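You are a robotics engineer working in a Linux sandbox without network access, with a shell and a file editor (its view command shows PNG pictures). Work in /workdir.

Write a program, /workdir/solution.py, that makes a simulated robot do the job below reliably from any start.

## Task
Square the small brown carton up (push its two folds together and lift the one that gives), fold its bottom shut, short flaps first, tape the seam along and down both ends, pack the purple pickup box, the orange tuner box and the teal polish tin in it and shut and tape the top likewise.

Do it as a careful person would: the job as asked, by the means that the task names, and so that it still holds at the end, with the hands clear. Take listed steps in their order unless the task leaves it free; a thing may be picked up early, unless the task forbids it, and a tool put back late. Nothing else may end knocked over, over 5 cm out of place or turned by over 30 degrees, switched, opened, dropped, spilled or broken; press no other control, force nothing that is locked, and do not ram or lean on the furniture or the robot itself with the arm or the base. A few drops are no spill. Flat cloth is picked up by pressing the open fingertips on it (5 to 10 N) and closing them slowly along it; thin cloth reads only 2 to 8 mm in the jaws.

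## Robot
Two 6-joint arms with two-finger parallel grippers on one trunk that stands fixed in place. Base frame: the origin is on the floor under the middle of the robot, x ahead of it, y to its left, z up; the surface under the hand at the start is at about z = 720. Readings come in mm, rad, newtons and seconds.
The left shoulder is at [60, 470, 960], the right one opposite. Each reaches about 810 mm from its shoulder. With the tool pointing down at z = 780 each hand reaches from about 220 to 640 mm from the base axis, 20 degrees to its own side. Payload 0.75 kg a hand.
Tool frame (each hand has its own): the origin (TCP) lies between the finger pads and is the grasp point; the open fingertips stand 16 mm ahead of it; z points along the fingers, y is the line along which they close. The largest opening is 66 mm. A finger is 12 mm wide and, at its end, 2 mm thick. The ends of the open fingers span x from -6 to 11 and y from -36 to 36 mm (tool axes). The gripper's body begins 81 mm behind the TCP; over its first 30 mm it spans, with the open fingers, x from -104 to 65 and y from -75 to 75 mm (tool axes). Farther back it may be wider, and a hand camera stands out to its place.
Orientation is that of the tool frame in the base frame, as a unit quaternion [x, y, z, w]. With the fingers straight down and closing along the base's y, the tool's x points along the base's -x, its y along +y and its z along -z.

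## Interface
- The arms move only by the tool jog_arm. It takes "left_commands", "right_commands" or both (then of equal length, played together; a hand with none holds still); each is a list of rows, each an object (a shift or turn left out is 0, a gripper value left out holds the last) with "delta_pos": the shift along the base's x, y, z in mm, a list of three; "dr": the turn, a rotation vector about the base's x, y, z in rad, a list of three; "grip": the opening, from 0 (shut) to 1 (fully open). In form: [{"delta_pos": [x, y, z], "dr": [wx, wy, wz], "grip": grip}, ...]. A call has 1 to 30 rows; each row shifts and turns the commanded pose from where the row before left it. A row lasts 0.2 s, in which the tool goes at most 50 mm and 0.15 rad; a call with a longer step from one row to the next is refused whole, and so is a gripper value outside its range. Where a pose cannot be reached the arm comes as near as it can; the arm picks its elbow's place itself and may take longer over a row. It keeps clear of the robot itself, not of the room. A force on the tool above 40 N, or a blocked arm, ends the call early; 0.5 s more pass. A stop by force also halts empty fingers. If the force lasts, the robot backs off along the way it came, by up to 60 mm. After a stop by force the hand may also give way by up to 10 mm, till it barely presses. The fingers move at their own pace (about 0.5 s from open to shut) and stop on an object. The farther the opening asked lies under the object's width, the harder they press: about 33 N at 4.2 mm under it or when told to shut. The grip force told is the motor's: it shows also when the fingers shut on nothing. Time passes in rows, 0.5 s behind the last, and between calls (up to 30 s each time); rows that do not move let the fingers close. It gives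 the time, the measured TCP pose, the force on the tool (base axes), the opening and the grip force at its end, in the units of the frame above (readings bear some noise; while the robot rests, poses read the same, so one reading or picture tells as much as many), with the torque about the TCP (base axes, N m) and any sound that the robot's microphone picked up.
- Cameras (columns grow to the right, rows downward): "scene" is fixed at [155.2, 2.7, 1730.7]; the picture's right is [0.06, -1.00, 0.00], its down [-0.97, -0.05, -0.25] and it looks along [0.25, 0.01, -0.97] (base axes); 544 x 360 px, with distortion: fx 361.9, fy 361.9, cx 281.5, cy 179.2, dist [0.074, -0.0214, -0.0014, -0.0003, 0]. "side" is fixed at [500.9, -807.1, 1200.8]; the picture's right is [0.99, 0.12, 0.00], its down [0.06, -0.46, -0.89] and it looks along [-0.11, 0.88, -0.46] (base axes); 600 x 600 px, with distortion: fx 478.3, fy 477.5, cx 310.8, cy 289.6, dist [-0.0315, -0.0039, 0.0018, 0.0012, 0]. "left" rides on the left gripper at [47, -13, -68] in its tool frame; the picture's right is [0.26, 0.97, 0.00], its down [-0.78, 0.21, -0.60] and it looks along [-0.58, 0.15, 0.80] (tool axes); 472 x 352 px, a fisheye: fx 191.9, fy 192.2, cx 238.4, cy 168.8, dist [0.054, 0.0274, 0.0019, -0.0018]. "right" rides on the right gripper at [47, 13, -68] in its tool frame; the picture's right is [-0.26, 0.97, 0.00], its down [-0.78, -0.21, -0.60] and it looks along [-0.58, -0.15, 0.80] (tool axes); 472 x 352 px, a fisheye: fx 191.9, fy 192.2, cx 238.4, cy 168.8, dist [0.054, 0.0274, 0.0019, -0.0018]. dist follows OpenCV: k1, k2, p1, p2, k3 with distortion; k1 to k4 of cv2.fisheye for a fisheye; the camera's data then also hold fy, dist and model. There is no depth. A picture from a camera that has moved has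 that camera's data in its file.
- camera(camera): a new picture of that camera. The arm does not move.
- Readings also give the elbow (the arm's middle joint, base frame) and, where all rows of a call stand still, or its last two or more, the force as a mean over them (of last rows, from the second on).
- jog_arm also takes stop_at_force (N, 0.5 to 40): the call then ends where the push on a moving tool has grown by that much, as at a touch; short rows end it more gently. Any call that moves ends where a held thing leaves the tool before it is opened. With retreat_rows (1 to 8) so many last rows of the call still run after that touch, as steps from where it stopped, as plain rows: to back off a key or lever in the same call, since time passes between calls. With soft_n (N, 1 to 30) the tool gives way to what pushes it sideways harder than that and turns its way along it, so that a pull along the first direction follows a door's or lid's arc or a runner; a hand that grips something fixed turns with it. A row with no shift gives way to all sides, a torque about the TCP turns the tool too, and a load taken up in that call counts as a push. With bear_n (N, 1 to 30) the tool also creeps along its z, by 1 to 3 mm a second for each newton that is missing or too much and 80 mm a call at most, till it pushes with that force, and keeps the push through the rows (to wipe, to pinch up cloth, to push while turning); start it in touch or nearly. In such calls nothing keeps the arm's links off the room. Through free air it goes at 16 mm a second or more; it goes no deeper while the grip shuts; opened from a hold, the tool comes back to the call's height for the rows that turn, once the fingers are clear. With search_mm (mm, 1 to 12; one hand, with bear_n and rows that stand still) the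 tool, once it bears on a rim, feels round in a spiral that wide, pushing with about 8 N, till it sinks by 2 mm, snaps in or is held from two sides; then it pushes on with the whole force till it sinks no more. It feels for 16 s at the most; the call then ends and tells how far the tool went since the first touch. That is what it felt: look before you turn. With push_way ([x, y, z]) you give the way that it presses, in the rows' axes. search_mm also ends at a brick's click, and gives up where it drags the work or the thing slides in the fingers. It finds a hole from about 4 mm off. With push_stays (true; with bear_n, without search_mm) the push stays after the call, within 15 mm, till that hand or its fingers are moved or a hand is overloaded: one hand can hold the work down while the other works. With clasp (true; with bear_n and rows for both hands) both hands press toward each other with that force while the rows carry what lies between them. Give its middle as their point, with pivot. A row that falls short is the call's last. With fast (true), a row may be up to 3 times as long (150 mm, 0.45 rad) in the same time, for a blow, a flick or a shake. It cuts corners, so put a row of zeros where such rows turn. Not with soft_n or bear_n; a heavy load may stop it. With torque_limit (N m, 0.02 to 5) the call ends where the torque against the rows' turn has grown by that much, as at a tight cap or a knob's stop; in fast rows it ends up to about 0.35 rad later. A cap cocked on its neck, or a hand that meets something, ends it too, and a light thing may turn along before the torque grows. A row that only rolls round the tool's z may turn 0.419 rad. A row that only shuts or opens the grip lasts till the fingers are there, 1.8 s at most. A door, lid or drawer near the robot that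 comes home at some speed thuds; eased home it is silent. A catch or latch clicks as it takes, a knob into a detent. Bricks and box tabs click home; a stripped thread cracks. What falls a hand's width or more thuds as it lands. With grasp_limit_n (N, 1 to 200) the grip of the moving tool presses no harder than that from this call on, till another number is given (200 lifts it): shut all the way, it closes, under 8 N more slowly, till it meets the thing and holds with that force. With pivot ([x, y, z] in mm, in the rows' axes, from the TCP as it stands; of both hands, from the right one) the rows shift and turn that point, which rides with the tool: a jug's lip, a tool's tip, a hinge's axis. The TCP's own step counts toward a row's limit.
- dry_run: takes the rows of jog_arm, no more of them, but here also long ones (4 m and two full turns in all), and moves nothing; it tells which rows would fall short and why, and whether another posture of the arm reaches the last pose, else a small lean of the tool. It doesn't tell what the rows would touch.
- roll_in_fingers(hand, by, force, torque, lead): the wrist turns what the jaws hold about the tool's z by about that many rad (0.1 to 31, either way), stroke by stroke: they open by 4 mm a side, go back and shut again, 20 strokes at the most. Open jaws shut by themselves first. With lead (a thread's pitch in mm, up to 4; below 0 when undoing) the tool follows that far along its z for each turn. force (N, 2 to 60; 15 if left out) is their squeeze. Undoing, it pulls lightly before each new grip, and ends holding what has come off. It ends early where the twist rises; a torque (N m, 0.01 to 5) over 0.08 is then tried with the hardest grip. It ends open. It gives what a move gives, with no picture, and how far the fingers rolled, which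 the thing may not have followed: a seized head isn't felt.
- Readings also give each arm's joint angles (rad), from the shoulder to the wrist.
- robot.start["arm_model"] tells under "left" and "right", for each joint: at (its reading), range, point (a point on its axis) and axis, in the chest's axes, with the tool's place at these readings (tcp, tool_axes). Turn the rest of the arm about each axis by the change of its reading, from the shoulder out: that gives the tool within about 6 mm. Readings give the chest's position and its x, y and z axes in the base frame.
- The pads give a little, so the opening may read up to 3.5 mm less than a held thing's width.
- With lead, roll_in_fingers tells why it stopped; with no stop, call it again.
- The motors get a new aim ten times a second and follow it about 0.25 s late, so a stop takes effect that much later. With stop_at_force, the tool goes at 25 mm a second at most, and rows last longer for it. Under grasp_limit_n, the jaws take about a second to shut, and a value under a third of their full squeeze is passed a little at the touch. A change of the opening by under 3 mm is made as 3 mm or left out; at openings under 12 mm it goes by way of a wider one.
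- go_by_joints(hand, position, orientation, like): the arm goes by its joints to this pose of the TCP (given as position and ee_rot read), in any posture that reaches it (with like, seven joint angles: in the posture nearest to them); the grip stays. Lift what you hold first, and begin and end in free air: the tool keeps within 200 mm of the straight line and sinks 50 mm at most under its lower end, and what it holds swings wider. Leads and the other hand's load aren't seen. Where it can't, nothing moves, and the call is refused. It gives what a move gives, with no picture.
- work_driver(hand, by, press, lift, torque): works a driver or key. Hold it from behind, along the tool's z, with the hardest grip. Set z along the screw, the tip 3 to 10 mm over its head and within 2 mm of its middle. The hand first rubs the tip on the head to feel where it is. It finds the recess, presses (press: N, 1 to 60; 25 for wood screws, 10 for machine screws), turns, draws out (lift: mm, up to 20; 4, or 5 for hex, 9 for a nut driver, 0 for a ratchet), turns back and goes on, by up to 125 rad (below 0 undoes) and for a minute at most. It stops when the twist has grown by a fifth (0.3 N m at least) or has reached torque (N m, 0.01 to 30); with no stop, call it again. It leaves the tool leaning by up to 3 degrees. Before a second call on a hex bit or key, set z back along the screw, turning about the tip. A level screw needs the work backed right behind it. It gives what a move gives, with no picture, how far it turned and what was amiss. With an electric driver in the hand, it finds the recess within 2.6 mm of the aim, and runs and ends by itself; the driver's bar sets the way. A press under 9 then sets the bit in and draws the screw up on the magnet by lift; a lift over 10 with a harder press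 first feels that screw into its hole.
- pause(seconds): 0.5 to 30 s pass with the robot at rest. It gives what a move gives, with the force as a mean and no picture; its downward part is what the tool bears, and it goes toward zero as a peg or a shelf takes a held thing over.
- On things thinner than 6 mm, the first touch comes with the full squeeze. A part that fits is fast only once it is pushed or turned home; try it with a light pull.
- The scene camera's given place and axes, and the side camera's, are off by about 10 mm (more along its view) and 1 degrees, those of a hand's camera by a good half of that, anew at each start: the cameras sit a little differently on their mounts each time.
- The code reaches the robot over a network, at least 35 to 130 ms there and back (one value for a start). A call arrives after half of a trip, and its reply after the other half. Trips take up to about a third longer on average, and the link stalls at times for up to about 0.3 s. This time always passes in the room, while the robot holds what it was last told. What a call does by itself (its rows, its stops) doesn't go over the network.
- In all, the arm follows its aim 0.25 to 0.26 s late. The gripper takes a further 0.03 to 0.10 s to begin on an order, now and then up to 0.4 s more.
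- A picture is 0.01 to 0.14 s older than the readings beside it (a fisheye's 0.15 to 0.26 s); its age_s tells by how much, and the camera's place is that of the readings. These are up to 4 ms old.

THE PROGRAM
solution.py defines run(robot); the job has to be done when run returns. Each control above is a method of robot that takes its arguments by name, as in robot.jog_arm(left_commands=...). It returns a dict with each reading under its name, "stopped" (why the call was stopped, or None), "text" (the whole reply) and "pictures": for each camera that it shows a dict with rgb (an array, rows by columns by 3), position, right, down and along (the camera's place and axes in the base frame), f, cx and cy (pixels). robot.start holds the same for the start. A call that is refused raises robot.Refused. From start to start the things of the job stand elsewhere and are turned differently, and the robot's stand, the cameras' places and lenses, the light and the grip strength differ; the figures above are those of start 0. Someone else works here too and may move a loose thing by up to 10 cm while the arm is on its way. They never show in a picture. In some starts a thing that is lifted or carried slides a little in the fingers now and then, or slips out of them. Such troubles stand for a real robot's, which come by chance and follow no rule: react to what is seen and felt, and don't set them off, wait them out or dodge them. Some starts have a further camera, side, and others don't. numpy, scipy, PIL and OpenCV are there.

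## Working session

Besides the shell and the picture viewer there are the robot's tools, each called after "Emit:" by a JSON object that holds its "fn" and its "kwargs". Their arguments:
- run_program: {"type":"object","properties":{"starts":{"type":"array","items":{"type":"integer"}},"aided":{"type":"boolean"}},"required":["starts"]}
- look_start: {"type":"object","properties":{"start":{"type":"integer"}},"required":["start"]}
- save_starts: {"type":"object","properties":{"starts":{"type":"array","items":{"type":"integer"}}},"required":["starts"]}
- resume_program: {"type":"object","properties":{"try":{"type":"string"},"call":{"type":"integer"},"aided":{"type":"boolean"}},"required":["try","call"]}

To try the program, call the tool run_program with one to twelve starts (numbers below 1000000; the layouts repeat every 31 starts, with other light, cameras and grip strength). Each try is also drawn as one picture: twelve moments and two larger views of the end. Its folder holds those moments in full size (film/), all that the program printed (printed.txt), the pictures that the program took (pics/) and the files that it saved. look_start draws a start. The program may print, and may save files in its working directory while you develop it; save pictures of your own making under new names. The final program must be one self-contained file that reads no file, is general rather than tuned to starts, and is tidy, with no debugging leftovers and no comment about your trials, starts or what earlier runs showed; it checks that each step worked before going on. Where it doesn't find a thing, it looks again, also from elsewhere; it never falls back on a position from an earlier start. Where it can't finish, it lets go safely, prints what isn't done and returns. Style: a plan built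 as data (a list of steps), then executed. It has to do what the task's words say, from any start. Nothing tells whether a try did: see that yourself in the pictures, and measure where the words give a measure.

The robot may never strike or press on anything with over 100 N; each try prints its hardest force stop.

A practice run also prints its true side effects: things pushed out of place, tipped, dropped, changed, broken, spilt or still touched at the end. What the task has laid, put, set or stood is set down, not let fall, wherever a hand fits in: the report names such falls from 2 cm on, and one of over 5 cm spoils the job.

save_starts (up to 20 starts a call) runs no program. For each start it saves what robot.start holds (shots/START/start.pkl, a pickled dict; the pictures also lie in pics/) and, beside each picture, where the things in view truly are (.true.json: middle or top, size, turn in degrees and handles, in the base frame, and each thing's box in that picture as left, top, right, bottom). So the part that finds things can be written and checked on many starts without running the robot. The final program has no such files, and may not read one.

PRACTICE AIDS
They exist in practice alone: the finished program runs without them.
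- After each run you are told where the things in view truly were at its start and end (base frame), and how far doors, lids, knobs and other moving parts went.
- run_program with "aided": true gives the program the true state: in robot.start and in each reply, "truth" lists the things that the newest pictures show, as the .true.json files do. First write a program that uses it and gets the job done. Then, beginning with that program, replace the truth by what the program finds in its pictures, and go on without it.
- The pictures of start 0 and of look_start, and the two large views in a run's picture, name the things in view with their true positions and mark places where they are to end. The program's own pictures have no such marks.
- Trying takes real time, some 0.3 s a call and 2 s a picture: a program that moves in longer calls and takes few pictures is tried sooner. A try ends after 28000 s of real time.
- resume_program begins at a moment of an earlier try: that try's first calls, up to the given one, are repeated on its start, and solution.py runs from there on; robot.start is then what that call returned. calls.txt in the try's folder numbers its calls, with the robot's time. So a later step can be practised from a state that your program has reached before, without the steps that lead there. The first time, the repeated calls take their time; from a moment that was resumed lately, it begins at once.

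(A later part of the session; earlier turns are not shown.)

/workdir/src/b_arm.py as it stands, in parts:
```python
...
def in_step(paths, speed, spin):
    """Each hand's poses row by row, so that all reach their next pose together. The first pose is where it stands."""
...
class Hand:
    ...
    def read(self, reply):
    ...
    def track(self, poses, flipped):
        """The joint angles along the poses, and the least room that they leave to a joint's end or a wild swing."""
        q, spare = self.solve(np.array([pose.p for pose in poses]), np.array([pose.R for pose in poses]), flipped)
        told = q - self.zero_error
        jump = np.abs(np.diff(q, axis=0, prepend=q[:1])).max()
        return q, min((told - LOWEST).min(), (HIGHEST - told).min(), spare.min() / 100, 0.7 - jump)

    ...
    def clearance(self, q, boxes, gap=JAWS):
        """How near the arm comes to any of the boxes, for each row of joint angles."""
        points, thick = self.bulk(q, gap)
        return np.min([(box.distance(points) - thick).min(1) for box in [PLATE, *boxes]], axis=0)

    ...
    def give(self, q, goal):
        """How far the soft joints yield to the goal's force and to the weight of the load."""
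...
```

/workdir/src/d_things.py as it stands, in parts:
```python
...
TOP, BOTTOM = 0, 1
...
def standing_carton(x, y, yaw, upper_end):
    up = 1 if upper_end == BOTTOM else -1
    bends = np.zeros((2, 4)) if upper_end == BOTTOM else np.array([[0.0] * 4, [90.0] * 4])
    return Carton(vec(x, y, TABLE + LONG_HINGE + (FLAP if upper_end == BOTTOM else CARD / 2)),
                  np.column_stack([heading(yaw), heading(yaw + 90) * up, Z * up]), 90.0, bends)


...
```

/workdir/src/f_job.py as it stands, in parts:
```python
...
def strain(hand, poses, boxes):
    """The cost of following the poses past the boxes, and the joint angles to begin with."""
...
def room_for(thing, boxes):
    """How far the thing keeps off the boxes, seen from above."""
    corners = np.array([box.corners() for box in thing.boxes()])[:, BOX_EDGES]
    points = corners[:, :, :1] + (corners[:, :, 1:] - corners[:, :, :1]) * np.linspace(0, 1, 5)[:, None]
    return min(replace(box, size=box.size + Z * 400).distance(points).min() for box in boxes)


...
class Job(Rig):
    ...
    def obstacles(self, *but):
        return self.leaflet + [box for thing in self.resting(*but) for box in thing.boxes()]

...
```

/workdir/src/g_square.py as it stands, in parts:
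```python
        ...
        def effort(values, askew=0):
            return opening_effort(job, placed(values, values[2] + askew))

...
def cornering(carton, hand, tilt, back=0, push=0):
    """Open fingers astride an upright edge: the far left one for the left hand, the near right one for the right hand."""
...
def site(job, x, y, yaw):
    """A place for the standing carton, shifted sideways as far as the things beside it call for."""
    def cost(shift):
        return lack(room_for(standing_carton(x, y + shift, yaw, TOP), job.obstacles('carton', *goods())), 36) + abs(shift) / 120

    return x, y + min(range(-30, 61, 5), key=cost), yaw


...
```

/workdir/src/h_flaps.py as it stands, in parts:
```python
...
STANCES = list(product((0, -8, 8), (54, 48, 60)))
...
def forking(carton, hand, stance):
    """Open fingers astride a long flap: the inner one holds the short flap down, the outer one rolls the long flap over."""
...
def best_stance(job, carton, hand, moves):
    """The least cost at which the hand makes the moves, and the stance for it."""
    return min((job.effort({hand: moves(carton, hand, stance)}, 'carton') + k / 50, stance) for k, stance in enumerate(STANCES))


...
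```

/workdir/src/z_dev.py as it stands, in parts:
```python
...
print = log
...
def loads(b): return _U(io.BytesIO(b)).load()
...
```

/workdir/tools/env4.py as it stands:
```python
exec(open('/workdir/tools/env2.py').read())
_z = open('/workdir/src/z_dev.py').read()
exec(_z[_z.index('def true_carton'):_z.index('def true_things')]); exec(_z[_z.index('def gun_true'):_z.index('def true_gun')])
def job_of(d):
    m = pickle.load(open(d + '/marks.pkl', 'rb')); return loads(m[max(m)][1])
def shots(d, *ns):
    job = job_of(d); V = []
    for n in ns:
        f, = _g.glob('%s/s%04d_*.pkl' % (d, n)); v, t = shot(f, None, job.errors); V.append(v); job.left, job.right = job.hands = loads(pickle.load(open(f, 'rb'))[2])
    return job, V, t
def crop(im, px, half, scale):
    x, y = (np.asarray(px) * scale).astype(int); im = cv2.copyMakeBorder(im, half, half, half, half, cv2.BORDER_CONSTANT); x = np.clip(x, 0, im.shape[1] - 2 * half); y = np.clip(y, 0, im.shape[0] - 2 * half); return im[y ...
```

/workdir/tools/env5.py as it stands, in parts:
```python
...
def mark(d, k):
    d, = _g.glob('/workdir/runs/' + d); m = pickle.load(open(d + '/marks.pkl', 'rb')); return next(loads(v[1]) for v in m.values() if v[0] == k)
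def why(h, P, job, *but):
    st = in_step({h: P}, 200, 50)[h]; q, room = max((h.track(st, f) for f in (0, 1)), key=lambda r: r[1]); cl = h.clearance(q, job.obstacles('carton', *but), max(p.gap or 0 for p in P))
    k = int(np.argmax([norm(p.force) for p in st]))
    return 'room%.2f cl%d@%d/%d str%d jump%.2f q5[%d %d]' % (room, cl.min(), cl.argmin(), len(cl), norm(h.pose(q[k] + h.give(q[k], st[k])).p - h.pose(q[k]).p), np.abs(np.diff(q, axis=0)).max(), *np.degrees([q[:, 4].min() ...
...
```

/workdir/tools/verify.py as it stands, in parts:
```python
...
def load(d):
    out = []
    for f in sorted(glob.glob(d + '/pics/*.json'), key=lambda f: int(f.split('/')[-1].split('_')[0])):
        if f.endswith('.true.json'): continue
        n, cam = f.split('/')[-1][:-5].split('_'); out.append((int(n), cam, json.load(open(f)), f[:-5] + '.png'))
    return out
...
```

```bash
cd /workdir; awk '$1>=296 && $1<=345' runs/099_start3049/log.txt | cut -c1-230; echo ....; awk '$1>=380 && $1<=440' runs/099_start3049/log.txt | cut -c1-230
```

```text
300  look carton m0.55 n341 err [0 0 0] th-1 [1 1 52 82] C[383 -142 841] d-47 th87 B[51 89 0 0]
301  stripe scene [-6 10 13 19 23 23 31 28 30 32 31 34]
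305  look gun m0.50 n168 err [-6 10 -14]
309  look gun m0.73 n88 err [-1 -5 -1]
310  ! stopped in row 8 (right hand): the force on the tool passed its limit at 40 N (the readings are from after the 
310 tape the bottom: stopped in row 8 (right hand): the force on the tool passed its limit at 40 N (the readings are from after the stop); the commanded pose is now the measured one
310 TROUBLE [('tape', 2362), ('take_gun', 2141), ('grip_handle', 2128), ('settle', 383)] 
315  l e[0 0 0] f[-1 0 -1] r e[-2 0 1] f[1 0 -3] o52 C[383 -142 841] d-47 th87 B[51 89 0 0]
322  look carton m0.56 n339 err [0 0 0] th0 [1 -1 50 86] C[383 -142 841] d-47 th87 B[51 89 0 0]
323  stripe scene [-6 10 12 17 22 20 30 29 29 31 32 34]
327  look gun m0.76 n188 err [-2 2 0]
330  look gun m0.57 n111 err [0 -6 -1]
335 grasped 0 1/0 R[-340 -114 -145] L90 t57 y0 in [3 6 1] [1 -40 -2] e[2 1 -1] f[-2 2 -1] o22 C[383 -142] d-47 [51 0]
338 raised R[-343 -81 -157] L4 t21 y-8 in [7 3 8] [-1 2 0] e[0 0 -1] f[-1 0 -4] o22 C[383 -142] d-47 [51 51]
341 ready R[-181 12 37] L-11 t-3 y-1 in [10 -3 2] [-2 5 0] e[4 -2 -2] f[-3 4 -3] o22 C[383 -142] d-47 [51 51]
....
382 held (-55, 60, -45) l e[-1 3 -1] f[2 -1 23] o0 C[383 -141 841] d-47 th87
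383  ! heard: rip, rip
383 (40 11 10 1 8 2) R[42 -11 13] L8 t8 y0 in [12 -3 2] [0 2 0] e[-4 1 2] f[-2 -2 5] o22 C[383 -141] d-47 
384  ! heard: rip, rip
384 (70 11 28 2 8 2) R[81 -11 12] L25 t7 y5 in [11 -3 1] [1 0 1] e[-1 2 3] f[-3 -1 7] o22 C[383 -141] d-47 
385 (88 11 45 1 7 3) R[89 -15 12] L45 t7 y6 in [9 -3 0] [-1 -1 4] e[-3 0 0] f[-3 -2 4] o22 C[383 -141] d-47 
386 (108 11 53 1 7 4) R[143 -20 -20] L44 t4 y11 in [10 -3 0] [1 -2 0] e[16 -6 -20] f[-4 -2 -6] o22 C[383 -141] d-47 
387 (120 13 53 0 1 5) R[125 -19 10] L52 t8 y8 in [10 -3 0] [0 -2 0] e[-1 1 -2] f[-4 -4 -4] o22 C[383 -141] d-47 
388 (144 8 53 0 0 2) R[146 -22 10] L53 t8 y7 in [10 -4 0] [0 -2 0] e[-2 2 1] f[-5 -5 -5] o22 C[383 -141] d-47 
390  look gun m0.11 n0 roller err [816 627 -1381] [2 50 21]
393 (144 -16 53 0 0 -1) R[146 -27 -20] L54 t8 y8 in [10 -3 0] [1 -2 0] e[-2 0 -5] f[5 5 -4] o22 C[383 -141] d-47 
394 (116 -16 54 0 0 1) R[123 -25 -20] L54 t8 y7 in [10 -3 0] [0 -2 0] e[3 -1 -5] f[6 5 -5] o22 C[383 -141] d-47 
395 (120 -16 54 -3 0 3) R[122 -21 -13] L55 t9 y6 in [10 -2 0] [1 -2 -3] e[3 2 -2] f[1 -3 -4] o22 C[383 -141] d-47 
396 (120 -16 54 -4 0 3) R[122 -21 -14] L55 t10 y5 in [10 -1 0] [1 -3 -4] e[2 3 -3] f[8 2 -4] o23 C[383 -141] d-47 
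397 (120 -16 54 -8 0 7) R[123 -21 -16] L55 t8 y8 in [11 -1 1] [7 -5 -10] e[-1 2 0] f[8 0 -3] o24 C[383 -141] d-47 
398 (120 -35 54 -8 1 11) R[122 -20 -32] L56 t9 y8 in [12 -1 1] [7 -5 -10] e[-3 0 3] f[7 -2 -1] o24 C[383 -141] d-47 
399 (120 -62 48 -8 1 13) R[123 -20 -62] L50 t10 y7 in [11 -1 1] [7 -5 -10] e[-2 0 -1] f[12 3 -5] o25 C[383 -141] d-47 
400  ! heard: snap
400 (148 -58 50) R[157 3 -73] L45 t2 y0 in [15 -1 3] [0 7 -5] e[-2 1 1] f[-4 -3 -4] o23 C[383 -141] d-47 
402 (144 -16 53 0 0 -1) R[156 -11 -33] L48 t3 y0 in [14 -2 14] [0 7 -5] e[-1 0 0] f[2 2 -6] o23 C[383 -141] d-47 
403 (116 -16 54 0 0 1) R[125 -8 -31] L49 t3 y0 in [15 -1 13] [0 7 -6] e[-3 0 2] f[5 4 -5] o23 C[383 -141] d-47 
404 (120 -16 54 -3 0 3) R[122 -5 -22] L52 t5 y-2 in [14 -2 13] [0 6 -6] e[0 2 1] f[1 -2 -4] o23 C[383 -141] d-47 
405  ! heard: rip
405 (120 -16 54 -4 0 3) R[122 -9 -22] L52 t4 y1 in [14 -2 14] [4 4 -7] e[-1 2 1] f[7 3 -4] o23 C[383 -141] d-47 
406 (120 -16 54 -8 0 7) R[122 -11 -18] L54 t4 y3 in [14 -2 13] [7 2 -9] e[1 2 1] f[9 1 -4] o24 C[383 -141] d-47 
407  ! heard: rip
407 (120 -35 54 -8 1 11) R[121 -12 -34] L55 t5 y3 in [15 -1 14] [8 1 -9] e[0 -1 6] f[9 -1 -2] o24 C[383 -141] d-47 
408  ! heard: rip
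408 (120 -62 48 -8 1 13) R[122 -10 -61] L49 t5 y3 in [14 -2 13] [9 1 -10] e[0 0 5] f[13 4 -4] o24 C[383 -141] d-47 
409 (120 -62 41 -7 0 12) R[121 -11 -61] L42 t5 y3 in [15 -2 14] [9 0 -10] e[-1 2 6] f[12 4 -4] o25 C[383 -141] d-47 
410  ! heard: snap
410 (120 -61 34 -7 0 12) R[124 -10 -58] L35 t5 y3 in [15 -1 14] [10 0 -10] e[1 2 7] f[13 5 -4] o25 C[383 -141] d-47 
411 (123 -60 26 -6 0 10) R[128 -10 -51] L27 t5 y1 in [15 -2 14] [10 0 -10] e[0 4 14] f[10 4 0] o25 C[383 -141] d-47 
412 (160 np.float64(-27) np.float64(36)) R[181 -18 -35] L30 t2 y7 in [15 -1 14] [6 3 -6] e[0 -2 5] f[-4 -3 -5] o23 C[383 -141] d-47 
413 (160 60 20) R[179 -6 53] L15 t2 y4 in [16 -3 15] [4 7 -5] e[-1 2 2] f[1 2 -6] o22 C[383 -141] d-47 
416 left off C[383 -141 841] d-47 th87
420 over home R[-339 -92 -159] L10 t16 y-23 in [13 0 1] [3 7 -4] e[0 0 0] f[-1 1 2] o22 C[383 -141] d-47 
424 down R[-321 -91 -148] L84 t57 y-2 in [1 2 2] [2 -38 0] e[0 0 -1] f[2 -2 0] o22 C[383 -141] d-47 
432  look gun m0.69 n180 err [-2 2 0]
434  look carton m0.60 n264 err [0 1 1] th1 [0 0 90 90] C[383 -141 841] d-47 th87 B[90 90 0 0]
435  stripe scene [6 72 82 78 74 74 74 72 69 70 70 71]
435 tape the bottom: the tape does not hold the seam and both ends
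435 TROUBLE [('tape', 2370)] 
440  l e[-5 0 -2] f[0 0 0] r e[2 1 4] f[1 1 -1] C[383 -141 841] d-47 th87 B[90 90 0 0]
```

```bash
cd /workdir; sed -n 1,60p src/z_dev.py | cut -c1-260; for p in "099_start3057 850 866" "097_start3026 762 778" "099_start3021 730 745" "095_start143 670 684"; do set -- $p; echo $1; awk -v a=$2 -v b=$3 '$1>=a && $1<=b' runs/$1/log.txt | cut -c1-150; done
```

```text
# ===== development harness =====
import builtins, glob, io, os, pickle, time, traceback
np.set_printoptions(precision=1, suppress=True, linewidth=200)
def log(*a):
    t = ' '.join(str(np.round(x, 1)) if isinstance(x, (float, np.floating)) else str(x) for x in a)
    t = re.sub(r'\s+', ' ', t).replace('[ ', '[').replace(' ]', ']'); t = re.sub(r'\.([\] ])', r'\1', t).replace('-0 ', '0 ').replace('-0]', '0]')
    with open('log.txt', 'a') as f: builtins.print(SPY.n, t, file=f)
print = log
class _P(pickle.Pickler):
    def persistent_id(s, o):
        if isinstance(o, Spy): return 'robot'
        if isinstance(o, type) and globals().get(o.__name__) is o: return o.__name__
class _U(pickle.Unpickler):
    def persistent_load(s, i): return globals().get('SPY') if i == 'robot' else globals()[i]
def dumps(o): f = io.BytesIO(); _P(f).dump(o); return f.getvalue()
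def loads(b): return _U(io.BytesIO(b)).load()
class Spy:
    def __init__(s, robot): s.r, s.n, s.truth, s.start, s.Refused, s.job, s.shots = robot, 0, {}, robot.start, robot.Refused, None, []; s.take(robot.start)
    def take(s, r):
        for t in r.get('truth') or []:
            k = t['name'].replace('small brown ', ''); old = s.truth.get(k)
            if old and 'centre' in t and not k.startswith(('carton', 'red')) and norm(vec(*t['centre']) - old['centre']) > 12 and not any(h.holds for h in s.job.hands): s.moved = getattr(s, 'moved', []) + [(s.n, k)]
            s.truth[k] = dict(t, n=s.n)
    def __getattr__(s, name):
        if name not in ('jog_arm', 'camera', 'pause', 'go_by_joints'): raise AttributeError(name)
        def call(**k):
            try: r = getattr(s.r, name)(**k)
            except s.Refused as e: s.n += 1; log('  REFUSED', name, str(e)[:150]); raise
            s.n += 1; s.take(r)
            extra = [l for l in r['text'].split('\n') if l and not l.startswith(('clock', 'left_', 'right_', 'chest', 'left joints', 'right joints', 'stops so far', 'stopped in'))]
            if name != 'camera' and (extra or r['stopped'] and 'as was asked' not in r['stopped']): log('  !', (r['stopped'] or '')[:110], ' '.join(extra)[:160])
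            if name == 'camera' and s.job:
                pickle.dump((r['pictures'][k['camera']], s.truth, dumps(s.job.hands)), open('s%04d_%s.pkl' % (s.n, k['camera']), 'wb'))
            return r
        return call
NAMES = {'carton': 'carton', 'board': 'order board', 'purple box': 'purple pickup box', 'orange box': 'orange tuner box', 'tin': 'teal polish tin', 'gun': 'red tape gun'}
def true_carton(T, shear=90, still=False):
    ALL = T
    T = {k[7:]: t for k, t in T.items() if k.startswith('carton ') and 'pivot' in t}
    n = max(t.get('n', 0) for t in T.values()); T = {k: t for k, t in T.items() if t.get('n', 0) == n or still}
    th = [180 - t['now'] if k == 'back wall' else t['now'] for k, t in T.items() if k.endswith('wall')]
    m = Carton(vec(0, 0, 0), np.eye(3), th[0] if th else shear, np.zeros((2, 4))); A, B = [], []; g = m.slant; o = np.cross(g, Z)
    for k, t in T.items():
        w = k.split()
        if w[1] == 'wall': p, ax = m.at(*{'right': (1, -1), 'back': (1, 1), 'left': (-1, 1)}[w[0]]), Z
        else:
            e = 1 if w[1] == 'bottom' else -1; m.bends[(e + 1) // 2, ['front', 'right', 'back', 'left'].index(w[0])] = t['now']
            p, ax = {'front': (m.at(0, -1, e * 50.5) - Y * 1.7, -X), 'back': (m.at(0, 1, e * 50.5) + Y * 1.7, X), 'right': (m.at(1, 0, e * 47) + o * 1.7, -g), 'left': (m.at(-1, 0, e * 47) - o * 1.7, g)}[w[0]]; ax = ax * e
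        A += [p - ax * 30, p + ax * 30]; B += [vec(*t['pivot']) - vec(*t['axis']) * 30, vec(*t['pivot']) + vec(*t['axis']) * 30]
    A, B = np.array(A), np.array(B)
    if np.linalg.svd(A - A.mean(0))[1][1] < 10: return true_carton(ALL, shear, True) if not still else m
    R = Rotation.align_vectors(B - B.mean(0), A - A.mean(0))[0].as_matrix()
    if abs(R[2, 2]) > 0.7 and R[:, 0] @ heading(-55) < 0: return Carton(B.mean(0) - R @ A.mean(0), R * (-1, -1, 1), m.shear, np.roll(m.bends, 2, 1))
    return Carton(B.mean(0) - R @ A.mean(0), R, m.shear, m.bends)
def true_things(t):
    out = {'carton': true_carton(t, still=True)}
    for k, o in {**goods(), 'board': Block(vec(0, 0, TABLE + 4.5), np.eye(3), vec(150, 290, 9), 'any'), 'gun': Gun(vec(0, 0, TABLE + 29), np.eye(3))}.items():
        if NAMES[k] in t: out[k] = o.placed(vec(*t[NAMES[k]]['centre']), t[NAMES[k]]['yaw'])
099_start3057
851  look carton m0.57 n562 err [1 2 0] th0 [0 -2 0 -2] C[385 -136 772] d-54 th87 T[1 63 0 64] B[0 90 90 90]
856  ! left hand out of reach, approached as far as the arm can: row 7 (row 7: the arm would meet the robot's body; short by 5.0 mm and 0.0 rad)
856  l e[0 0 0] f[-2 4 15] r e[-7 -2 -10] f[1 2 17] C[385 -136 772] d-54 th87 T[1 125 0 114] B[0 90 90 90]
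857  l e[2 3 -5] f[-6 8 30] o63 r e[-5 4 -3] f[4 3 11] o64 C[385 -136 772] d-54 th87 T[1 114 0 102] B[0 90 90 90]
858  l e[1 2 1] f[-7 7 33] o62 r e[-3 6 4] f[7 7 16] o63 C[385 -136 772] d-54 th87 T[7 102 6 95] B[0 90 90 90]
859  l e[-1 1 0] f[-9 9 31] o53 r e[-2 6 2] f[10 9 14] o55 C[386 -136 772] d-54 th87 T[18 94 19 89] B[0 90 90 90]
860  l e[0 0 1] f[-10 13 32] o42 r e[1 3 3] f[7 8 12] o44 C[386 -137 772] d-55 th87 T[30 88 34 89] B[0 90 90 90]
861  l e[-1 -1 1] f[-9 11 30] o31 r e[2 1 1] f[6 6 18] o32 C[386 -138 772] d-55 th87 T[41 88 45 88] B[0 90 90 90]
862  l e[-6 -5 3] f[-10 10 30] o26 r e[4 -1 1] f[11 6 19] o21 C[385 -139 772] d-56 th87 T[50 89 48 89] B[0 90 90 90]
864  ! stopped in row 4 (left hand): the held thing left the tool; the commanded pose is now the measured one 
865 eased l e[-7 -11 15] f[1 -3 -2] o24 r e[7 0 11] f[1 1 0] o24 C[385 -141 772] d-57 th87 T[40 88 36 88] B[0 90 90 90]
866 eased l e[-3 -5 11] f[2 -4 -1] o37 r e[6 1 11] f[0 0 -2] o36 C[384 -141 772] d-57 th87 T[29 88 31 88] B[0 90 90 90]
097_start3026
762  look carton m0.61 n526 err [-1 0 0] th0 [1 -3 0 -3] C[385 -136 772] d-55 th87 T[0 60 -1 62]
767  ! left hand out of reach, approached as far as the arm can: row 7 (row 7: the arm would meet the robot's body; short by 4.0 mm and 0.0 rad)
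767  l e[0 0 0] f[-1 4 14] r e[-5 -4 -9] f[0 0 17] C[385 -136 772] d-55 th87 T[0 125 -1 114]
768  l e[1 6 -6] f[-3 4 26] o64 r e[-3 3 -3] f[4 3 11] C[385 -136 772] d-55 th87 T[0 114 -1 101]
769  l e[0 4 0] f[-8 8 29] o63 r e[-1 5 5] f[8 8 16] o64 C[385 -136 772] d-55 th87 T[7 102 3 94]
770  l e[-1 2 0] f[-7 6 29] o55 r e[1 2 3] f[10 8 12] o56 C[386 -138 772] d-55 th87 T[18 92 15 89]
771  l e[0 0 1] f[-10 13 30] o43 r e[3 -1 2] f[9 6 11] o44 C[386 -140 772] d-56 th87 T[30 88 32 88]
772  l e[-1 -1 1] f[-8 11 27] o32 r e[3 -3 1] f[4 1 20] o33 C[386 -140 772] d-56 th87 T[42 88 42 88]
773  l e[-5 -4 3] f[-7 8 28] o26 r e[8 -1 1] f[11 5 18] o22 C[386 -140 772] d-56 th87 T[49 88 47 89]
775  ! stopped in row 3 (left hand): the held thing left the tool; the commanded pose is now the measured one 
776 eased l e[-6 -8 13] f[-1 0 0] o23 r e[9 -1 13] f[1 1 0] o23 C[384 -141 772] d-57 th87 T[39 88 38 88]
777 eased l e[0 -4 11] f[2 -2 -2] o36 r e[7 -1 10] f[0 0 -2] o36 C[384 -141 772] d-57 th87 T[30 88 31 88]
778 eased l e[1 -2 8] f[2 -2 -3] o48 r e[5 -1 9] f[0 0 -2] o48 C[384 -141 772] d-57 th87 T[26 88 26 88]
099_start3021
734  look carton m0.57 n518 err [1 0 0] th0 [0 -3 0 -2] C[382 -136 772] d-56 th87 T[0 63 0 66] B[90 0 90 90]
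739  l e[2 5 -5] f[-1 4 16] r e[-5 -4 -9] f[-2 0 15] C[382 -136 772] d-56 th87 T[0 124 0 114] B[90 0 90 90]
740  l e[2 2 -1] f[-3 3 19] o64 r e[-3 4 -3] f[4 4 12] o65 C[382 -136 772] d-56 th87 T[0 113 0 101] B[90 0 90 90]
741  l e[0 0 1] f[-8 8 25] o63 r e[0 5 4] f[8 6 16] o64 C[382 -136 772] d-56 th87 T[7 101 5 94] B[90 0 90 90]
742  l e[-2 0 0] f[-6 2 21] o55 r e[0 3 3] f[9 7 13] o55 C[382 -138 772] d-57 th87 T[18 91 16 88] B[90 0 90 90]
743  l e[-2 -2 1] f[-8 8 21] o44 r e[1 1 2] f[8 7 13] o44 C[382 -139 772] d-57 th87 T[30 88 31 88] B[90 0 90 90]
744  l e[-3 -2 1] f[-7 11 22] o33 r e[3 -1 0] f[8 4 18] o32 C[382 -139 772] d-57 th87 T[42 88 42 88] B[90 0 90 90]
745  l e[-7 -4 3] f[-7 7 22] o26 r e[5 -1 1] f[10 6 18] o22 C[382 -139 772] d-57 th87 T[51 88 47 89] B[90 0 90 90]
095_start143
674  ! left hand out of reach, approached as far as the arm can: row 7 (row 7: the arm would meet the robot's body; short by 6.0 mm and 0.0 rad)
674  l e[0 0 0] f[-2 5 16] r e[-7 -1 -10] f[0 0 18] C[385 -135 772] d-56 th87 T[1 125 0 113]
675  l e[-2 3 -4] f[-7 9 33] o64 r e[-3 5 -3] f[4 4 14] o65 C[385 -135 772] d-56 th87 T[1 113 0 104]
676  l e[-3 1 2] f[-6 2 31] o63 r e[-1 7 5] f[8 8 16] o64 C[385 -135 772] d-56 th87 T[6 101 4 94]
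677  l e[-3 0 1] f[-7 1 30] o55 r e[-2 4 2] f[10 9 13] o55 C[384 -138 772] d-58 th87 T[16 92 17 88]
678  l e[-5 -1 0] f[-8 4 29] o43 r e[2 2 2] f[7 6 16] o44 C[384 -138 772] d-58 th87 T[28 88 31 88]
679  l e[-5 -2 1] f[-9 10 31] o32 r e[4 1 0] f[8 6 18] o33 C[384 -138 772] d-58 th87 T[40 88 43 88]
680  ! stopped in row 2 (left hand): the held thing left the tool; the commanded pose is now the measured one 
681  l e[-9 -6 2] f[-7 3 16] o23 r e[5 -1 2] f[8 6 13] o23 C[384 -139 772] d-58 th87 T[49 89 49 89]
683 eased l e[-10 -6 9] f[-2 0 -1] o24 r e[7 2 8] f[1 1 -1] o25 C[383 -138 772] d-59 th87 T[40 88 42 88]
684 eased l e[-4 -4 6] f[1 -3 -2] o36 r e[5 2 7] f[1 0 -1] o36 C[383 -138 772] d-59 th87 T[31 88 36 88]
```

```bash
cd /workdir; cat tools/env5.py | cut -c1-200 | head -60; cat tools/t_lay.py | cut -c1-200 | head -30
```

```text
exec(open('/workdir/tools/env4.py').read())
def log(*a): print(*a)
def sh(*a): pass
rg = ri = rs = rf = sh
def mark(d, k):
    d, = _g.glob('/workdir/runs/' + d); m = pickle.load(open(d + '/marks.pkl', 'rb')); return next(loads(v[1]) for v in m.values() if v[0] == k)
def why(h, P, job, *but):
    st = in_step({h: P}, 200, 50)[h]; q, room = max((h.track(st, f) for f in (0, 1)), key=lambda r: r[1]); cl = h.clearance(q, job.obstacles('carton', *but), max(p.gap or 0 for p in P))
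    k = int(np.argmax([norm(p.force) for p in st]))
    return 'room%.2f cl%d@%d/%d str%d jump%.2f q5[%d %d]' % (room, cl.min(), cl.argmin(), len(cl), norm(h.pose(q[k] + h.give(q[k], st[k])).p - h.pose(q[k]).p), np.abs(np.diff(q, axis=0)).max(), *np.de
Job.noted = lambda *a: None
exec(open('/workdir/tools/env5.py').read())
import sys
VERB = False
def simulate(job, rng):
    steps = []
    def drag(job, goal):
        cost, paths = dragging(job, job.carton, goal)
        worst = max(strain(h, p, job.obstacles('carton'))[0] for h, p in paths.items())
        c = job.carton; room = min(room_for(p, job.obstacles('carton')) for p in sliding(job, c, goal)[1][1:]); whole = wrap(goal.yaw - c.yaw)
        steps.append('(%d %d %d c%.1f r%d)' % (*goal.middle[:2], goal.yaw, worst, room)); steps_cost.append((worst, room))
        if worst > 2.5: raise Trouble('no room')
        way = (goal.middle - c.middle)[:2]
        job.things['carton'] = goal.moved([*rng.normal(0, 5, 2), rng.normal(-1 - 0.06 * max(whole, 0), 1.5 + abs(whole) / 18)])
    def slide_gun(job, g): job.things['gun'] = g.moved([*rng.normal(0, 4, 2), rng.normal(0, 4)]); steps.append('gun%d' % (g.middle - job.gun_home.middle)[1])
    globals().update(drag=drag, slide_gun=slide_gun, log=lambda *a: VERB and print(*a)); steps_cost = []
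    job.work = site(job, *WORK)
    try:
        lay_out(job)
        worst = max(strain(h, p, job.obstacles('carton'))[0] for h, p in opening_paths(job, job.carton).items())
        return worst < 2.5, 'open %.1f' % worst, steps, steps_cost
    except Trouble as e: return False, str(e), steps, steps_cost
def layouts():
    seen = {}
    for d in sorted(_g.glob('/workdir/runs/09[23457]_start*')): seen[int(d.split('start')[-1]) % 31] = d.split('/')[-1]
    return seen
if __name__ == '__main__':
    part, reps = int(sys.argv[1]), int(sys.argv[2]); only = [int(a) for a in sys.argv[3:]]
    for lay, d in sorted(layouts().items()):
        if only and lay not in only or not only and lay % 2 != part: continue
        rng = np.random.default_rng(lay * 2 + part); out = []
```

```bash
cd /workdir; cat > tools/t_fork.py <<'E'
exec(open('/workdir/tools/env5.py').read())
import itertools
for d in ('099_start3057','099_start3021','099_start3036'):
    dd, = _g.glob('/workdir/runs/' + d); m = pickle.load(open(dd + '/marks.pkl', 'rb'))
    print([ (k, v[0]) for k, v in m.items()][:30]) if d.endswith('57') else None
    job = next(loads(v[1]) for v in m.values() if 'long top' in str(v[0]) or v[0] == 12)
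    c = job.carton; print(d, c.middle.round(), round(c.yaw))
    h = job.left
    for st in itertools.product((8, 0, -8, -16, -24), (48, 54, 60, 66)):
        P = forking(c, h, st); cost, q0 = strain(h, P, job.obstacles('carton'))
        steps = in_step({h: P}, 200, 50)[h]; q, room = h.track(steps, q0[4] < 0)
        cmd = np.array([qq + h.give(qq, s) for qq, s in zip(q, steps)])
        print('  ', st, 'cost %.2f' % cost, 'room %.2f' % room, 'clear %d' % h.clearance(q, []).min(), 'cmd %d' % h.clearance(cmd, []).min(), why(h, P, job))
E
OMP_NUM_THREADS=1 python3 tools/t_fork.py
```

```text
[(0, 0), (56, 1), (129, 2), (152, 3), (226, 4), (284, 5), (547, 7), (584, 8), (667, 9), (729, 10), (783, 11), (836, 12), (900, 13), (1033, 15)]
099_start3057 [ 386. -134.  772.] -55
   (8, 48) cost 31.09 room -0.92 clear 10 cmd -5 room-0.92 cl10@6/25 str43 jump1.62 q5[4 36]
   (8, 54) cost 6.61 room -0.30 clear 9 cmd -11 room-0.30 cl9@6/25 str44 jump1.00 q5[-34 -6]
   (8, 60) cost 0.75 room 0.25 clear 3 cmd -13 room0.25 cl3@2/24 str45 jump0.45 q5[-34 -15]
   (8, 66) cost 1.32 room 0.31 clear -3 cmd -14 room0.31 cl-3@2/24 str45 jump0.39 q5[-38 -23]
   (0, 48) cost 80.04 room -1.59 clear 17 cmd -5 room-1.59 cl17@6/25 str43 jump2.29 q5[1 43]
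   (0, 54) cost 1.42 room -0.01 clear 11 cmd -10 room-0.01 cl11@6/25 str44 jump0.71 q5[-42 -8]
   (0, 60) cost 0.75 room 0.32 clear 3 cmd -13 room0.32 cl3@2/24 str44 jump0.38 q5[-45 -18]
   (0, 66) cost 1.12 room 0.40 clear -1 cmd -13 room0.40 cl-1@5/24 str44 jump0.27 q5[-49 -27]
   (-8, 48) cost 83.61 room -1.63 clear 17 cmd -4 room-1.63 cl17@6/25 str42 jump2.33 q5[0 50]
   (-8, 54) cost 1.59 room -0.03 clear 11 cmd -8 room-0.03 cl11@6/25 str43 jump0.73 q5[-52 -8]
   (-8, 60) cost 0.64 room 0.33 clear 5 cmd -9 room0.33 cl5@5/24 str43 jump0.37 q5[-55 -15]
   (-8, 66) cost 1.12 room 0.35 clear -1 cmd -9 room0.35 cl-1@5/24 str43 jump0.25 q5[-60 -24]
   (-16, 48) cost 29.06 room -0.88 clear 17 cmd -1 room-0.88 cl17@6/25 str41 jump1.58 q5[-58 0]
   (-16, 54) cost 0.30 room 0.26 clear 11 cmd 0 room0.26 cl11@6/25 str41 jump0.44 q5[-61 -2]
   (-16, 60) cost 0.60 room 0.30 clear 5 cmd -2 room0.30 cl5@5/24 str42 jump0.30 q5[-65 -13]
   (-16, 66) cost 0.82 room 0.29 clear 2 cmd -9 room0.29 cl2@5/24 str42 jump0.22 q5[-69 -23]
   (-24, 48) cost 0.02 room 0.25 clear 21 cmd 8 room0.25 cl21@6/25 str40 jump0.40 q5[8 65]
   (-24, 54) cost 0.11 room 0.25 clear 16 cmd 8 room0.25 cl16@6/25 str40 jump0.34 q5[10 69]
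   (-24, 60) cost 0.21 room 0.23 clear 13 cmd 2 room0.25 cl13@5/24 str40 jump0.17 q5[-73 -16]
   (-24, 66) cost 0.27 room 0.23 clear 12 cmd 1 room0.23 cl12@5/24 str40 jump0.16 q5[-78 -25]
099_start3021 [ 383. -136.  772.] -56
   (8, 48) cost 18.25 room -0.65 clear 10 cmd -5 room-0.65 cl10@6/25 str42 jump1.35 q5[3 37]
   (8, 54) cost 7.27 room -0.32 clear 8 cmd -11 room-0.32 cl8@6/25 str44 jump1.02 q5[-35 -6]
   (8, 60) cost 0.75 room 0.26 clear 3 cmd -15 room0.26 cl3@2/24 str45 jump0.44 q5[-35 -14]
   (8, 66) cost 1.33 room 0.32 clear -3 cmd -16 room0.32 cl-3@2/24 str45 jump0.38 q5[-38 -23]
   (0, 48) cost 37.75 room -1.03 clear 17 cmd -5 room-1.03 cl17@6/25 str42 jump1.73 q5[1 44]
   (0, 54) cost 1.44 room -0.01 clear 11 cmd -10 room-0.01 cl11@6/25 str43 jump0.71 q5[-43 -8]
   (0, 60) cost 0.75 room 0.33 clear 3 cmd -14 room0.33 cl3@2/24 str44 jump0.37 q5[-46 -17]
   (0, 66) cost 1.12 room 0.41 clear -1 cmd -15 room0.41 cl-1@5/24 str44 jump0.27 q5[-50 -27]
   (-8, 48) cost 117.89 room -1.97 clear 17 cmd -5 room-1.97 cl17@6/25 str42 jump2.67 q5[2 51]
   (-8, 54) cost 1.71 room -0.04 clear 11 cmd -9 room-0.04 cl11@6/25 str42 jump0.74 q5[-52 -7]
   (-8, 60) cost 0.64 room 0.33 clear 5 cmd -10 room0.33 cl5@5/24 str43 jump0.37 q5[-56 -14]
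   (-8, 66) cost 1.12 room 0.35 clear -1 cmd -10 room0.35 cl-1@5/24 str43 jump0.25 q5[-60 -24]
   (-16, 48) cost 10.80 room -0.45 clear 17 cmd -1 room-0.45 cl17@6/25 str41 jump1.15 q5[2 58]
   (-16, 54) cost 0.30 room 0.31 clear 11 cmd -1 room0.31 cl11@6/25 str41 jump0.38 q5[-61 -3]
   (-16, 60) cost 0.61 room 0.31 clear 5 cmd -2 room0.31 cl5@5/24 str41 jump0.28 q5[-65 -13]
   (-16, 66) cost 0.85 room 0.30 clear 2 cmd -9 room0.30 cl2@5/24 str42 jump0.21 q5[-70 -23]
   (-24, 48) cost 0.03 room 0.25 clear 21 cmd 8 room0.25 cl21@6/25 str40 jump0.35 q5[10 66]
   (-24, 54) cost 0.11 room 0.26 clear 16 cmd 8 room0.26 cl16@6/25 str40 jump0.31 q5[11 69]
   (-24, 60) cost 0.21 room 0.25 clear 13 cmd 3 room0.25 cl13@5/24 str40 jump0.16 q5[17 73]
   (-24, 66) cost 0.26 room 0.18 clear 12 cmd 2 room0.24 cl12@5/24 str40 jump0.15 q5[-78 -26]
099_start3036 [ 381. -137.  772.] -56
   (8, 48) cost 28.45 room -0.86 clear 7 cmd -5 room-0.86 cl7@6/25 str43 jump1.56 q5[3 36]
   (8, 54) cost 7.06 room -0.31 clear 5 cmd -11 room-0.31 cl5@6/25 str44 jump1.01 q5[-34 -6]
   (8, 60) cost 0.75 room 0.26 clear 3 cmd -17 room0.26 cl3@2/24 str45 jump0.44 q5[-34 -15]
   (8, 66) cost 1.51 room 0.31 clear -5 cmd -18 room0.31 cl-5@2/24 str45 jump0.39 q5[-38 -23]
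   (0, 48) cost 57.44 room -1.32 clear 14 cmd -5 room-1.32 cl14@6/25 str43 jump2.02 q5[1 43]
   (0, 54) cost 1.29 room 0.00 clear 11 cmd -10 room0.00 cl11@6/25 str43 jump0.70 q5[-43 -8]
   (0, 60) cost 0.75 room 0.33 clear 3 cmd -17 room0.33 cl3@2/24 str44 jump0.37 q5[-45 -18]
   (0, 66) cost 1.29 room 0.40 clear -3 cmd -17 room0.40 cl-3@2/24 str44 jump0.27 q5[-50 -27]
   (-8, 48) cost 106.39 room -1.86 clear 17 cmd -5 room-1.86 cl17@6/25 str42 jump2.56 q5[1 51]
   (-8, 54) cost 1.63 room -0.03 clear 11 cmd -10 room-0.03 cl11@6/25 str42 jump0.73 q5[-52 -8]
   (-8, 60) cost 0.73 room 0.33 clear 3 cmd -13 room0.33 cl3@2/24 str43 jump0.37 q5[-56 -15]
   (-8, 66) cost 1.12 room 0.35 clear -1 cmd -13 room0.35 cl-1@5/24 str43 jump0.25 q5[-60 -24]
   (-16, 48) cost 23.27 room -0.76 clear 16 cmd -4 room-0.76 cl16@6/25 str41 jump1.46 q5[-58 -1]
   (-16, 54) cost 0.33 room 0.28 clear 11 cmd -4 room0.28 cl11@6/25 str41 jump0.42 q5[-61 -2]
   (-16, 60) cost 0.66 room 0.30 clear 5 cmd -5 room0.30 cl5@5/24 str41 jump0.29 q5[-65 -13]
   (-16, 66) cost 1.10 room 0.29 clear 0 cmd -9 room0.29 cl0@5/24 str42 jump0.22 q5[-70 -23]
   (-24, 48) cost 0.06 room 0.25 clear 18 cmd 4 room0.25 cl18@6/25 str40 jump0.38 q5[9 65]
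   (-24, 54) cost 0.18 room 0.25 clear 14 cmd 5 room0.25 cl14@6/25 str40 jump0.33 q5[10 69]
   (-24, 60) cost 0.34 room 0.25 clear 10 cmd 0 room0.25 cl10@5/24 str40 jump0.17 q5[16 73]
   (-24, 66) cost 0.43 room 0.23 clear 9 cmd -1 room0.23 cl9@5/24 str40 jump0.16 q5[-78 -26]
```

```bash
cd /workdir; cat > tools/t_fork2.py <<'E'
exec(open('/workdir/tools/env5.py').read())
import itertools
job = mark('099_start3057', 12)
def info(h, c, st, moves=forking):
    P = moves(c, h, st); cost, q0 = strain(h, P, [])
    steps = in_step({h: P}, 200, 50)[h]; q, room = h.track(steps, q0[4] < 0)
    cmd = np.array([qq + h.give(qq, s) for qq, s in zip(q, steps)])
    return cost, room, h.clearance(q, []).min(), h.clearance(cmd, []).min(), np.degrees(np.abs(q[:, 4])).min(), np.degrees(np.abs(q[:, 4])).max()
for x, y, yaw in itertools.product((385, 397, 409), (-160, -135, -110), (-52, -57, -62, -67)):
    c = standing_carton(x, y, yaw, TOP); out = []
    for h in job.hands:
        r = min((info(h, c, st)[0] + k / 50, st) for k, st in enumerate(STANCES))
        out.append('%s c%.2f room%.2f cl%d cmd%d q5[%d %d]' % (r[1], *info(h, c, r[1])))
    print(x, y, yaw, ' | '.join(out))
E
OMP_NUM_THREADS=1 python3 tools/t_fork2.py
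```

```text
385 -160 -52 (0, 60) c0.75 room0.27 cl3 cmd-15 q5[15 41] | (-8, 48) c0.35 room0.09 cl169 cmd157 q5[64 96]
385 -160 -57 (-8, 60) c0.64 room0.27 cl5 cmd-7 q5[12 53] | (-8, 48) c0.03 room0.18 cl157 cmd145 q5[60 90]
385 -160 -62 (-8, 60) c0.48 room0.29 cl7 cmd-1 q5[11 55] | (-8, 54) c0.02 room0.23 cl154 cmd142 q5[64 88]
385 -160 -67 (-8, 48) c0.00 room0.22 cl24 cmd10 q5[6 58] | (0, 54) c0.02 room0.20 cl145 cmd132 q5[61 90]
385 -135 -52 (0, 60) c0.75 room0.32 cl3 cmd-16 q5[18 44] | (-8, 48) c0.27 room0.10 cl169 cmd156 q5[62 95]
385 -135 -57 (-8, 60) c0.64 room0.33 cl5 cmd-7 q5[14 56] | (-8, 48) c0.02 room0.21 cl157 cmd144 q5[58 89]
385 -135 -62 (-8, 54) c0.26 room0.17 cl13 cmd1 q5[3 56] | (0, 48) c0.04 room0.17 cl147 cmd133 q5[55 91]
385 -135 -67 (-8, 48) c0.00 room0.21 cl24 cmd11 q5[7 60] | (0, 54) c0.02 room0.23 cl145 cmd132 q5[59 88]
385 -110 -52 (-8, 54) c0.39 room0.14 cl11 cmd-9 q5[11 53] | (-8, 48) c0.22 room0.11 cl169 cmd156 q5[60 95]
385 -110 -57 (-8, 54) c0.38 room0.15 cl11 cmd-6 q5[6 56] | (-8, 54) c0.02 room0.19 cl166 cmd153 q5[63 90]
385 -110 -62 (-8, 54) c0.23 room0.26 cl13 cmd1 q5[5 58] | (0, 48) c0.02 room0.19 cl147 cmd133 q5[53 90]
385 -110 -67 (-8, 48) c0.00 room0.25 cl24 cmd12 q5[8 62] | (0, 54) c0.02 room0.25 cl145 cmd131 q5[57 86]
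397 -160 -52 (-8, 60) c0.57 room0.26 cl6 cmd-2 q5[14 51] | (-8, 48) c0.63 room0.04 cl180 cmd168 q5[65 98]
397 -160 -57 (-8, 60) c0.32 room0.25 cl11 cmd-2 q5[11 53] | (-8, 48) c0.08 room0.15 cl168 cmd155 q5[61 92]
397 -160 -62 (-8, 60) c0.08 room0.27 cl18 cmd3 q5[11 55] | (-8, 54) c0.02 room0.21 cl164 cmd153 q5[64 89]
397 -160 -67 (-8, 54) c0.00 room0.23 cl30 cmd18 q5[8 57] | (0, 54) c0.04 room0.17 cl155 cmd143 q5[62 91]
397 -135 -52 (-8, 60) c0.57 room0.31 cl6 cmd-2 q5[16 54] | (-8, 48) c0.54 room0.06 cl180 cmd167 q5[63 98]
397 -135 -57 (-8, 60) c0.32 room0.33 cl11 cmd0 q5[13 56] | (-8, 48) c0.04 room0.17 cl168 cmd155 q5[59 91]
397 -135 -62 (-8, 54) c0.03 room0.20 cl22 cmd9 q5[3 56] | (-8, 54) c0.02 room0.24 cl164 cmd152 q5[62 87]
397 -135 -67 (-8, 54) c0.00 room0.27 cl30 cmd19 q5[10 59] | (0, 54) c0.02 room0.20 cl155 cmd142 q5[59 89]
397 -110 -52 (-8, 54) c0.51 room0.10 cl12 cmd0 q5[10 53] | (-8, 48) c0.51 room0.06 cl180 cmd167 q5[61 97]
397 -110 -57 (-8, 54) c0.27 room0.13 cl16 cmd5 q5[5 55] | (-8, 48) c0.02 room0.19 cl168 cmd154 q5[57 90]
397 -110 -62 (-8, 54) c0.03 room0.27 cl22 cmd11 q5[6 58] | (-8, 54) c0.02 room0.27 cl164 cmd151 q5[60 86]
397 -110 -67 (-8, 54) c0.00 room0.31 cl30 cmd19 q5[12 61] | (0, 54) c0.02 room0.23 cl155 cmd141 q5[57 88]
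409 -160 -52 (-8, 60) c0.13 room0.23 cl16 cmd-2 q5[13 50] | (-8, 48) c1.09 room-0.01 cl191 cmd179 q5[65 101]
409 -160 -57 (-8, 60) c0.03 room0.24 cl22 cmd5 q5[10 52] | (-8, 48) c0.19 room0.12 cl179 cmd166 q5[62 94]
409 -160 -62 (0, 60) c0.03 room0.24 cl23 cmd5 q5[11 45] | (-8, 54) c0.03 room0.18 cl175 cmd163 q5[65 90]
409 -160 -67 (-8, 54) c0.00 room0.20 cl41 cmd29 q5[9 57] | (0, 48) c0.02 room0.19 cl157 cmd144 q5[55 90]
409 -135 -52 (-8, 60) c0.13 room0.30 cl16 cmd-1 q5[15 53] | (-8, 48) c1.03 room-0.00 cl191 cmd178 q5[64 101]
409 -135 -57 (-8, 60) c0.03 room0.32 cl22 cmd5 q5[12 55] | (-8, 48) c0.13 room0.13 cl179 cmd166 q5[60 93]
409 -135 -62 (-8, 54) c0.00 room0.19 cl32 cmd19 q5[4 56] | (-8, 54) c0.02 room0.21 cl175 cmd163 q5[63 89]
409 -135 -67 (-8, 54) c0.00 room0.25 cl41 cmd30 q5[11 59] | (0, 54) c0.04 room0.17 cl166 cmd153 q5[60 91]
409 -110 -52 (-8, 60) c0.13 room0.35 cl16 cmd0 q5[16 57] | (-8, 48) c1.10 room-0.01 cl191 cmd178 q5[62 101]
409 -110 -57 (-8, 60) c0.03 room0.36 cl22 cmd5 q5[14 58] | (-8, 48) c0.09 room0.15 cl179 cmd165 q5[58 92]
409 -110 -62 (-8, 54) c0.00 room0.19 cl32 cmd19 q5[6 58] | (-8, 54) c0.02 room0.24 cl175 cmd162 q5[61 87]
409 -110 -67 (-8, 54) c0.00 room0.29 cl41 cmd30 q5[13 62] | (0, 54) c0.02 room0.20 cl166 cmd152 q5[58 90]
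```

```bash
cd /workdir; cat > tools/t_fork3.py <<'E'
exec(open('/workdir/tools/env5.py').read())
import itertools, sys
seen = {}
for d in sorted(_g.glob('/workdir/runs/09[234579]_start*')):
    try: mark(d.split('/')[-1], 11); seen[int(d.split('start')[-1]) % 31] = d.split('/')[-1]
    except Exception: pass
print(sorted(seen))
jobs = {k: mark(d, 11) for k, d in seen.items()}
places = [(385, -135, -57), (395, -135, -64), (395, -135, -68), (395, -135, -72), (403, -135, -68)][int(sys.argv[1])::2]
for place in places:
    rows = []
    for lay, job in sorted(jobs.items())[::2]:
        for dx, dyaw in ((0, 0), (-10, 4), (10, 4), (0, -4)):
            x, y, yaw = site(job, *place); c = standing_carton(x + dx, y, yaw + dyaw, TOP); job.things['carton'] = c
            rows.append([best_stance(job, c, h, mv)[0] for mv in (short_push, spreading, forking, long_push) for h in job.hands] +
                        [min(job.effort({h: [cornering(c, h, t, 56) + Z * 60, cornering(c, h, t, 48), cornering(c, h, t, 0, 4)]}, 'carton') for t in (52, 60)) for h in job.hands] + [y, room_for(c, job.obstacles('carton'))])
    rows = np.array(rows); np.set_printoptions(precision=2)
    print(place, '\n mean', rows.mean(0), '\n max ', rows.max(0), 'min room', rows[:, -1].min())
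E
(OMP_NUM_THREADS=1 python3 tools/t_fork3.py 0 > /tmp/a.txt 2>&1 &  OMP_NUM_THREADS=1 python3 tools/t_fork3.py 1 > /tmp/b.txt 2>&1; wait); cat /tmp/a.txt /tmp/b.txt
```

```text
[0, 1, 2, 3, 4, 5, 6, 7, 8, 9, 10, 11, 12, 13, 14, 15, 16, 17, 18, 19, 20, 21, 22, 23, 24, 25, 26, 27, 28, 29, 30]
(385, -135, -57) 
 mean [   0.01    0.      0.      0.      0.68    0.2     0.      0.02    0.      0.01 -135.     26.93] 
 max  [   0.02    0.      0.      0.      0.8     0.59    0.      0.06    0.      0.18 -135.    143.64] min room -24.737807243376185
(395, -135, -68) 
 mean [   0.01    0.      0.      0.      0.08    0.04    0.      0.      0.02    0.01 -135.     23.61] 
 max  [   0.02    0.      0.      0.      0.22    0.12    0.      0.      0.1     0.05 -135.    146.53] min room -27.37382741936034
(403, -135, -68) 
 mean [   0.      0.      0.      0.      0.05    0.04    0.      0.      0.04    0.01 -135.31   21.93] 
 max  [   0.02    0.      0.      0.      0.1     0.16    0.      0.      0.25    0.04 -135.    146.76] min room -27.419100296350635
[0, 1, 2, 3, 4, 5, 6, 7, 8, 9, 10, 11, 12, 13, 14, 15, 16, 17, 18, 19, 20, 21, 22, 23, 24, 25, 26, 27, 28, 29, 30]
(395, -135, -64) 
 mean [   0.01    0.      0.      0.      0.23    0.07    0.      0.      0.      0.01 -135.     23.21] 
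 max  [   0.02    0.      0.      0.      0.68    0.19    0.      0.      0.      0.09 -135.    144.2 ] min room -27.37871057414011
(395, -135, -72) 
 mean [   0.      0.      0.      0.      0.03    0.02    0.      0.      0.16    0.02 -135.31   24.13] 
 max  [   0.      0.      0.      0.      0.08    0.1     0.      0.      0.69    0.02 -135.    149.48] min room -27.37382741936034
```

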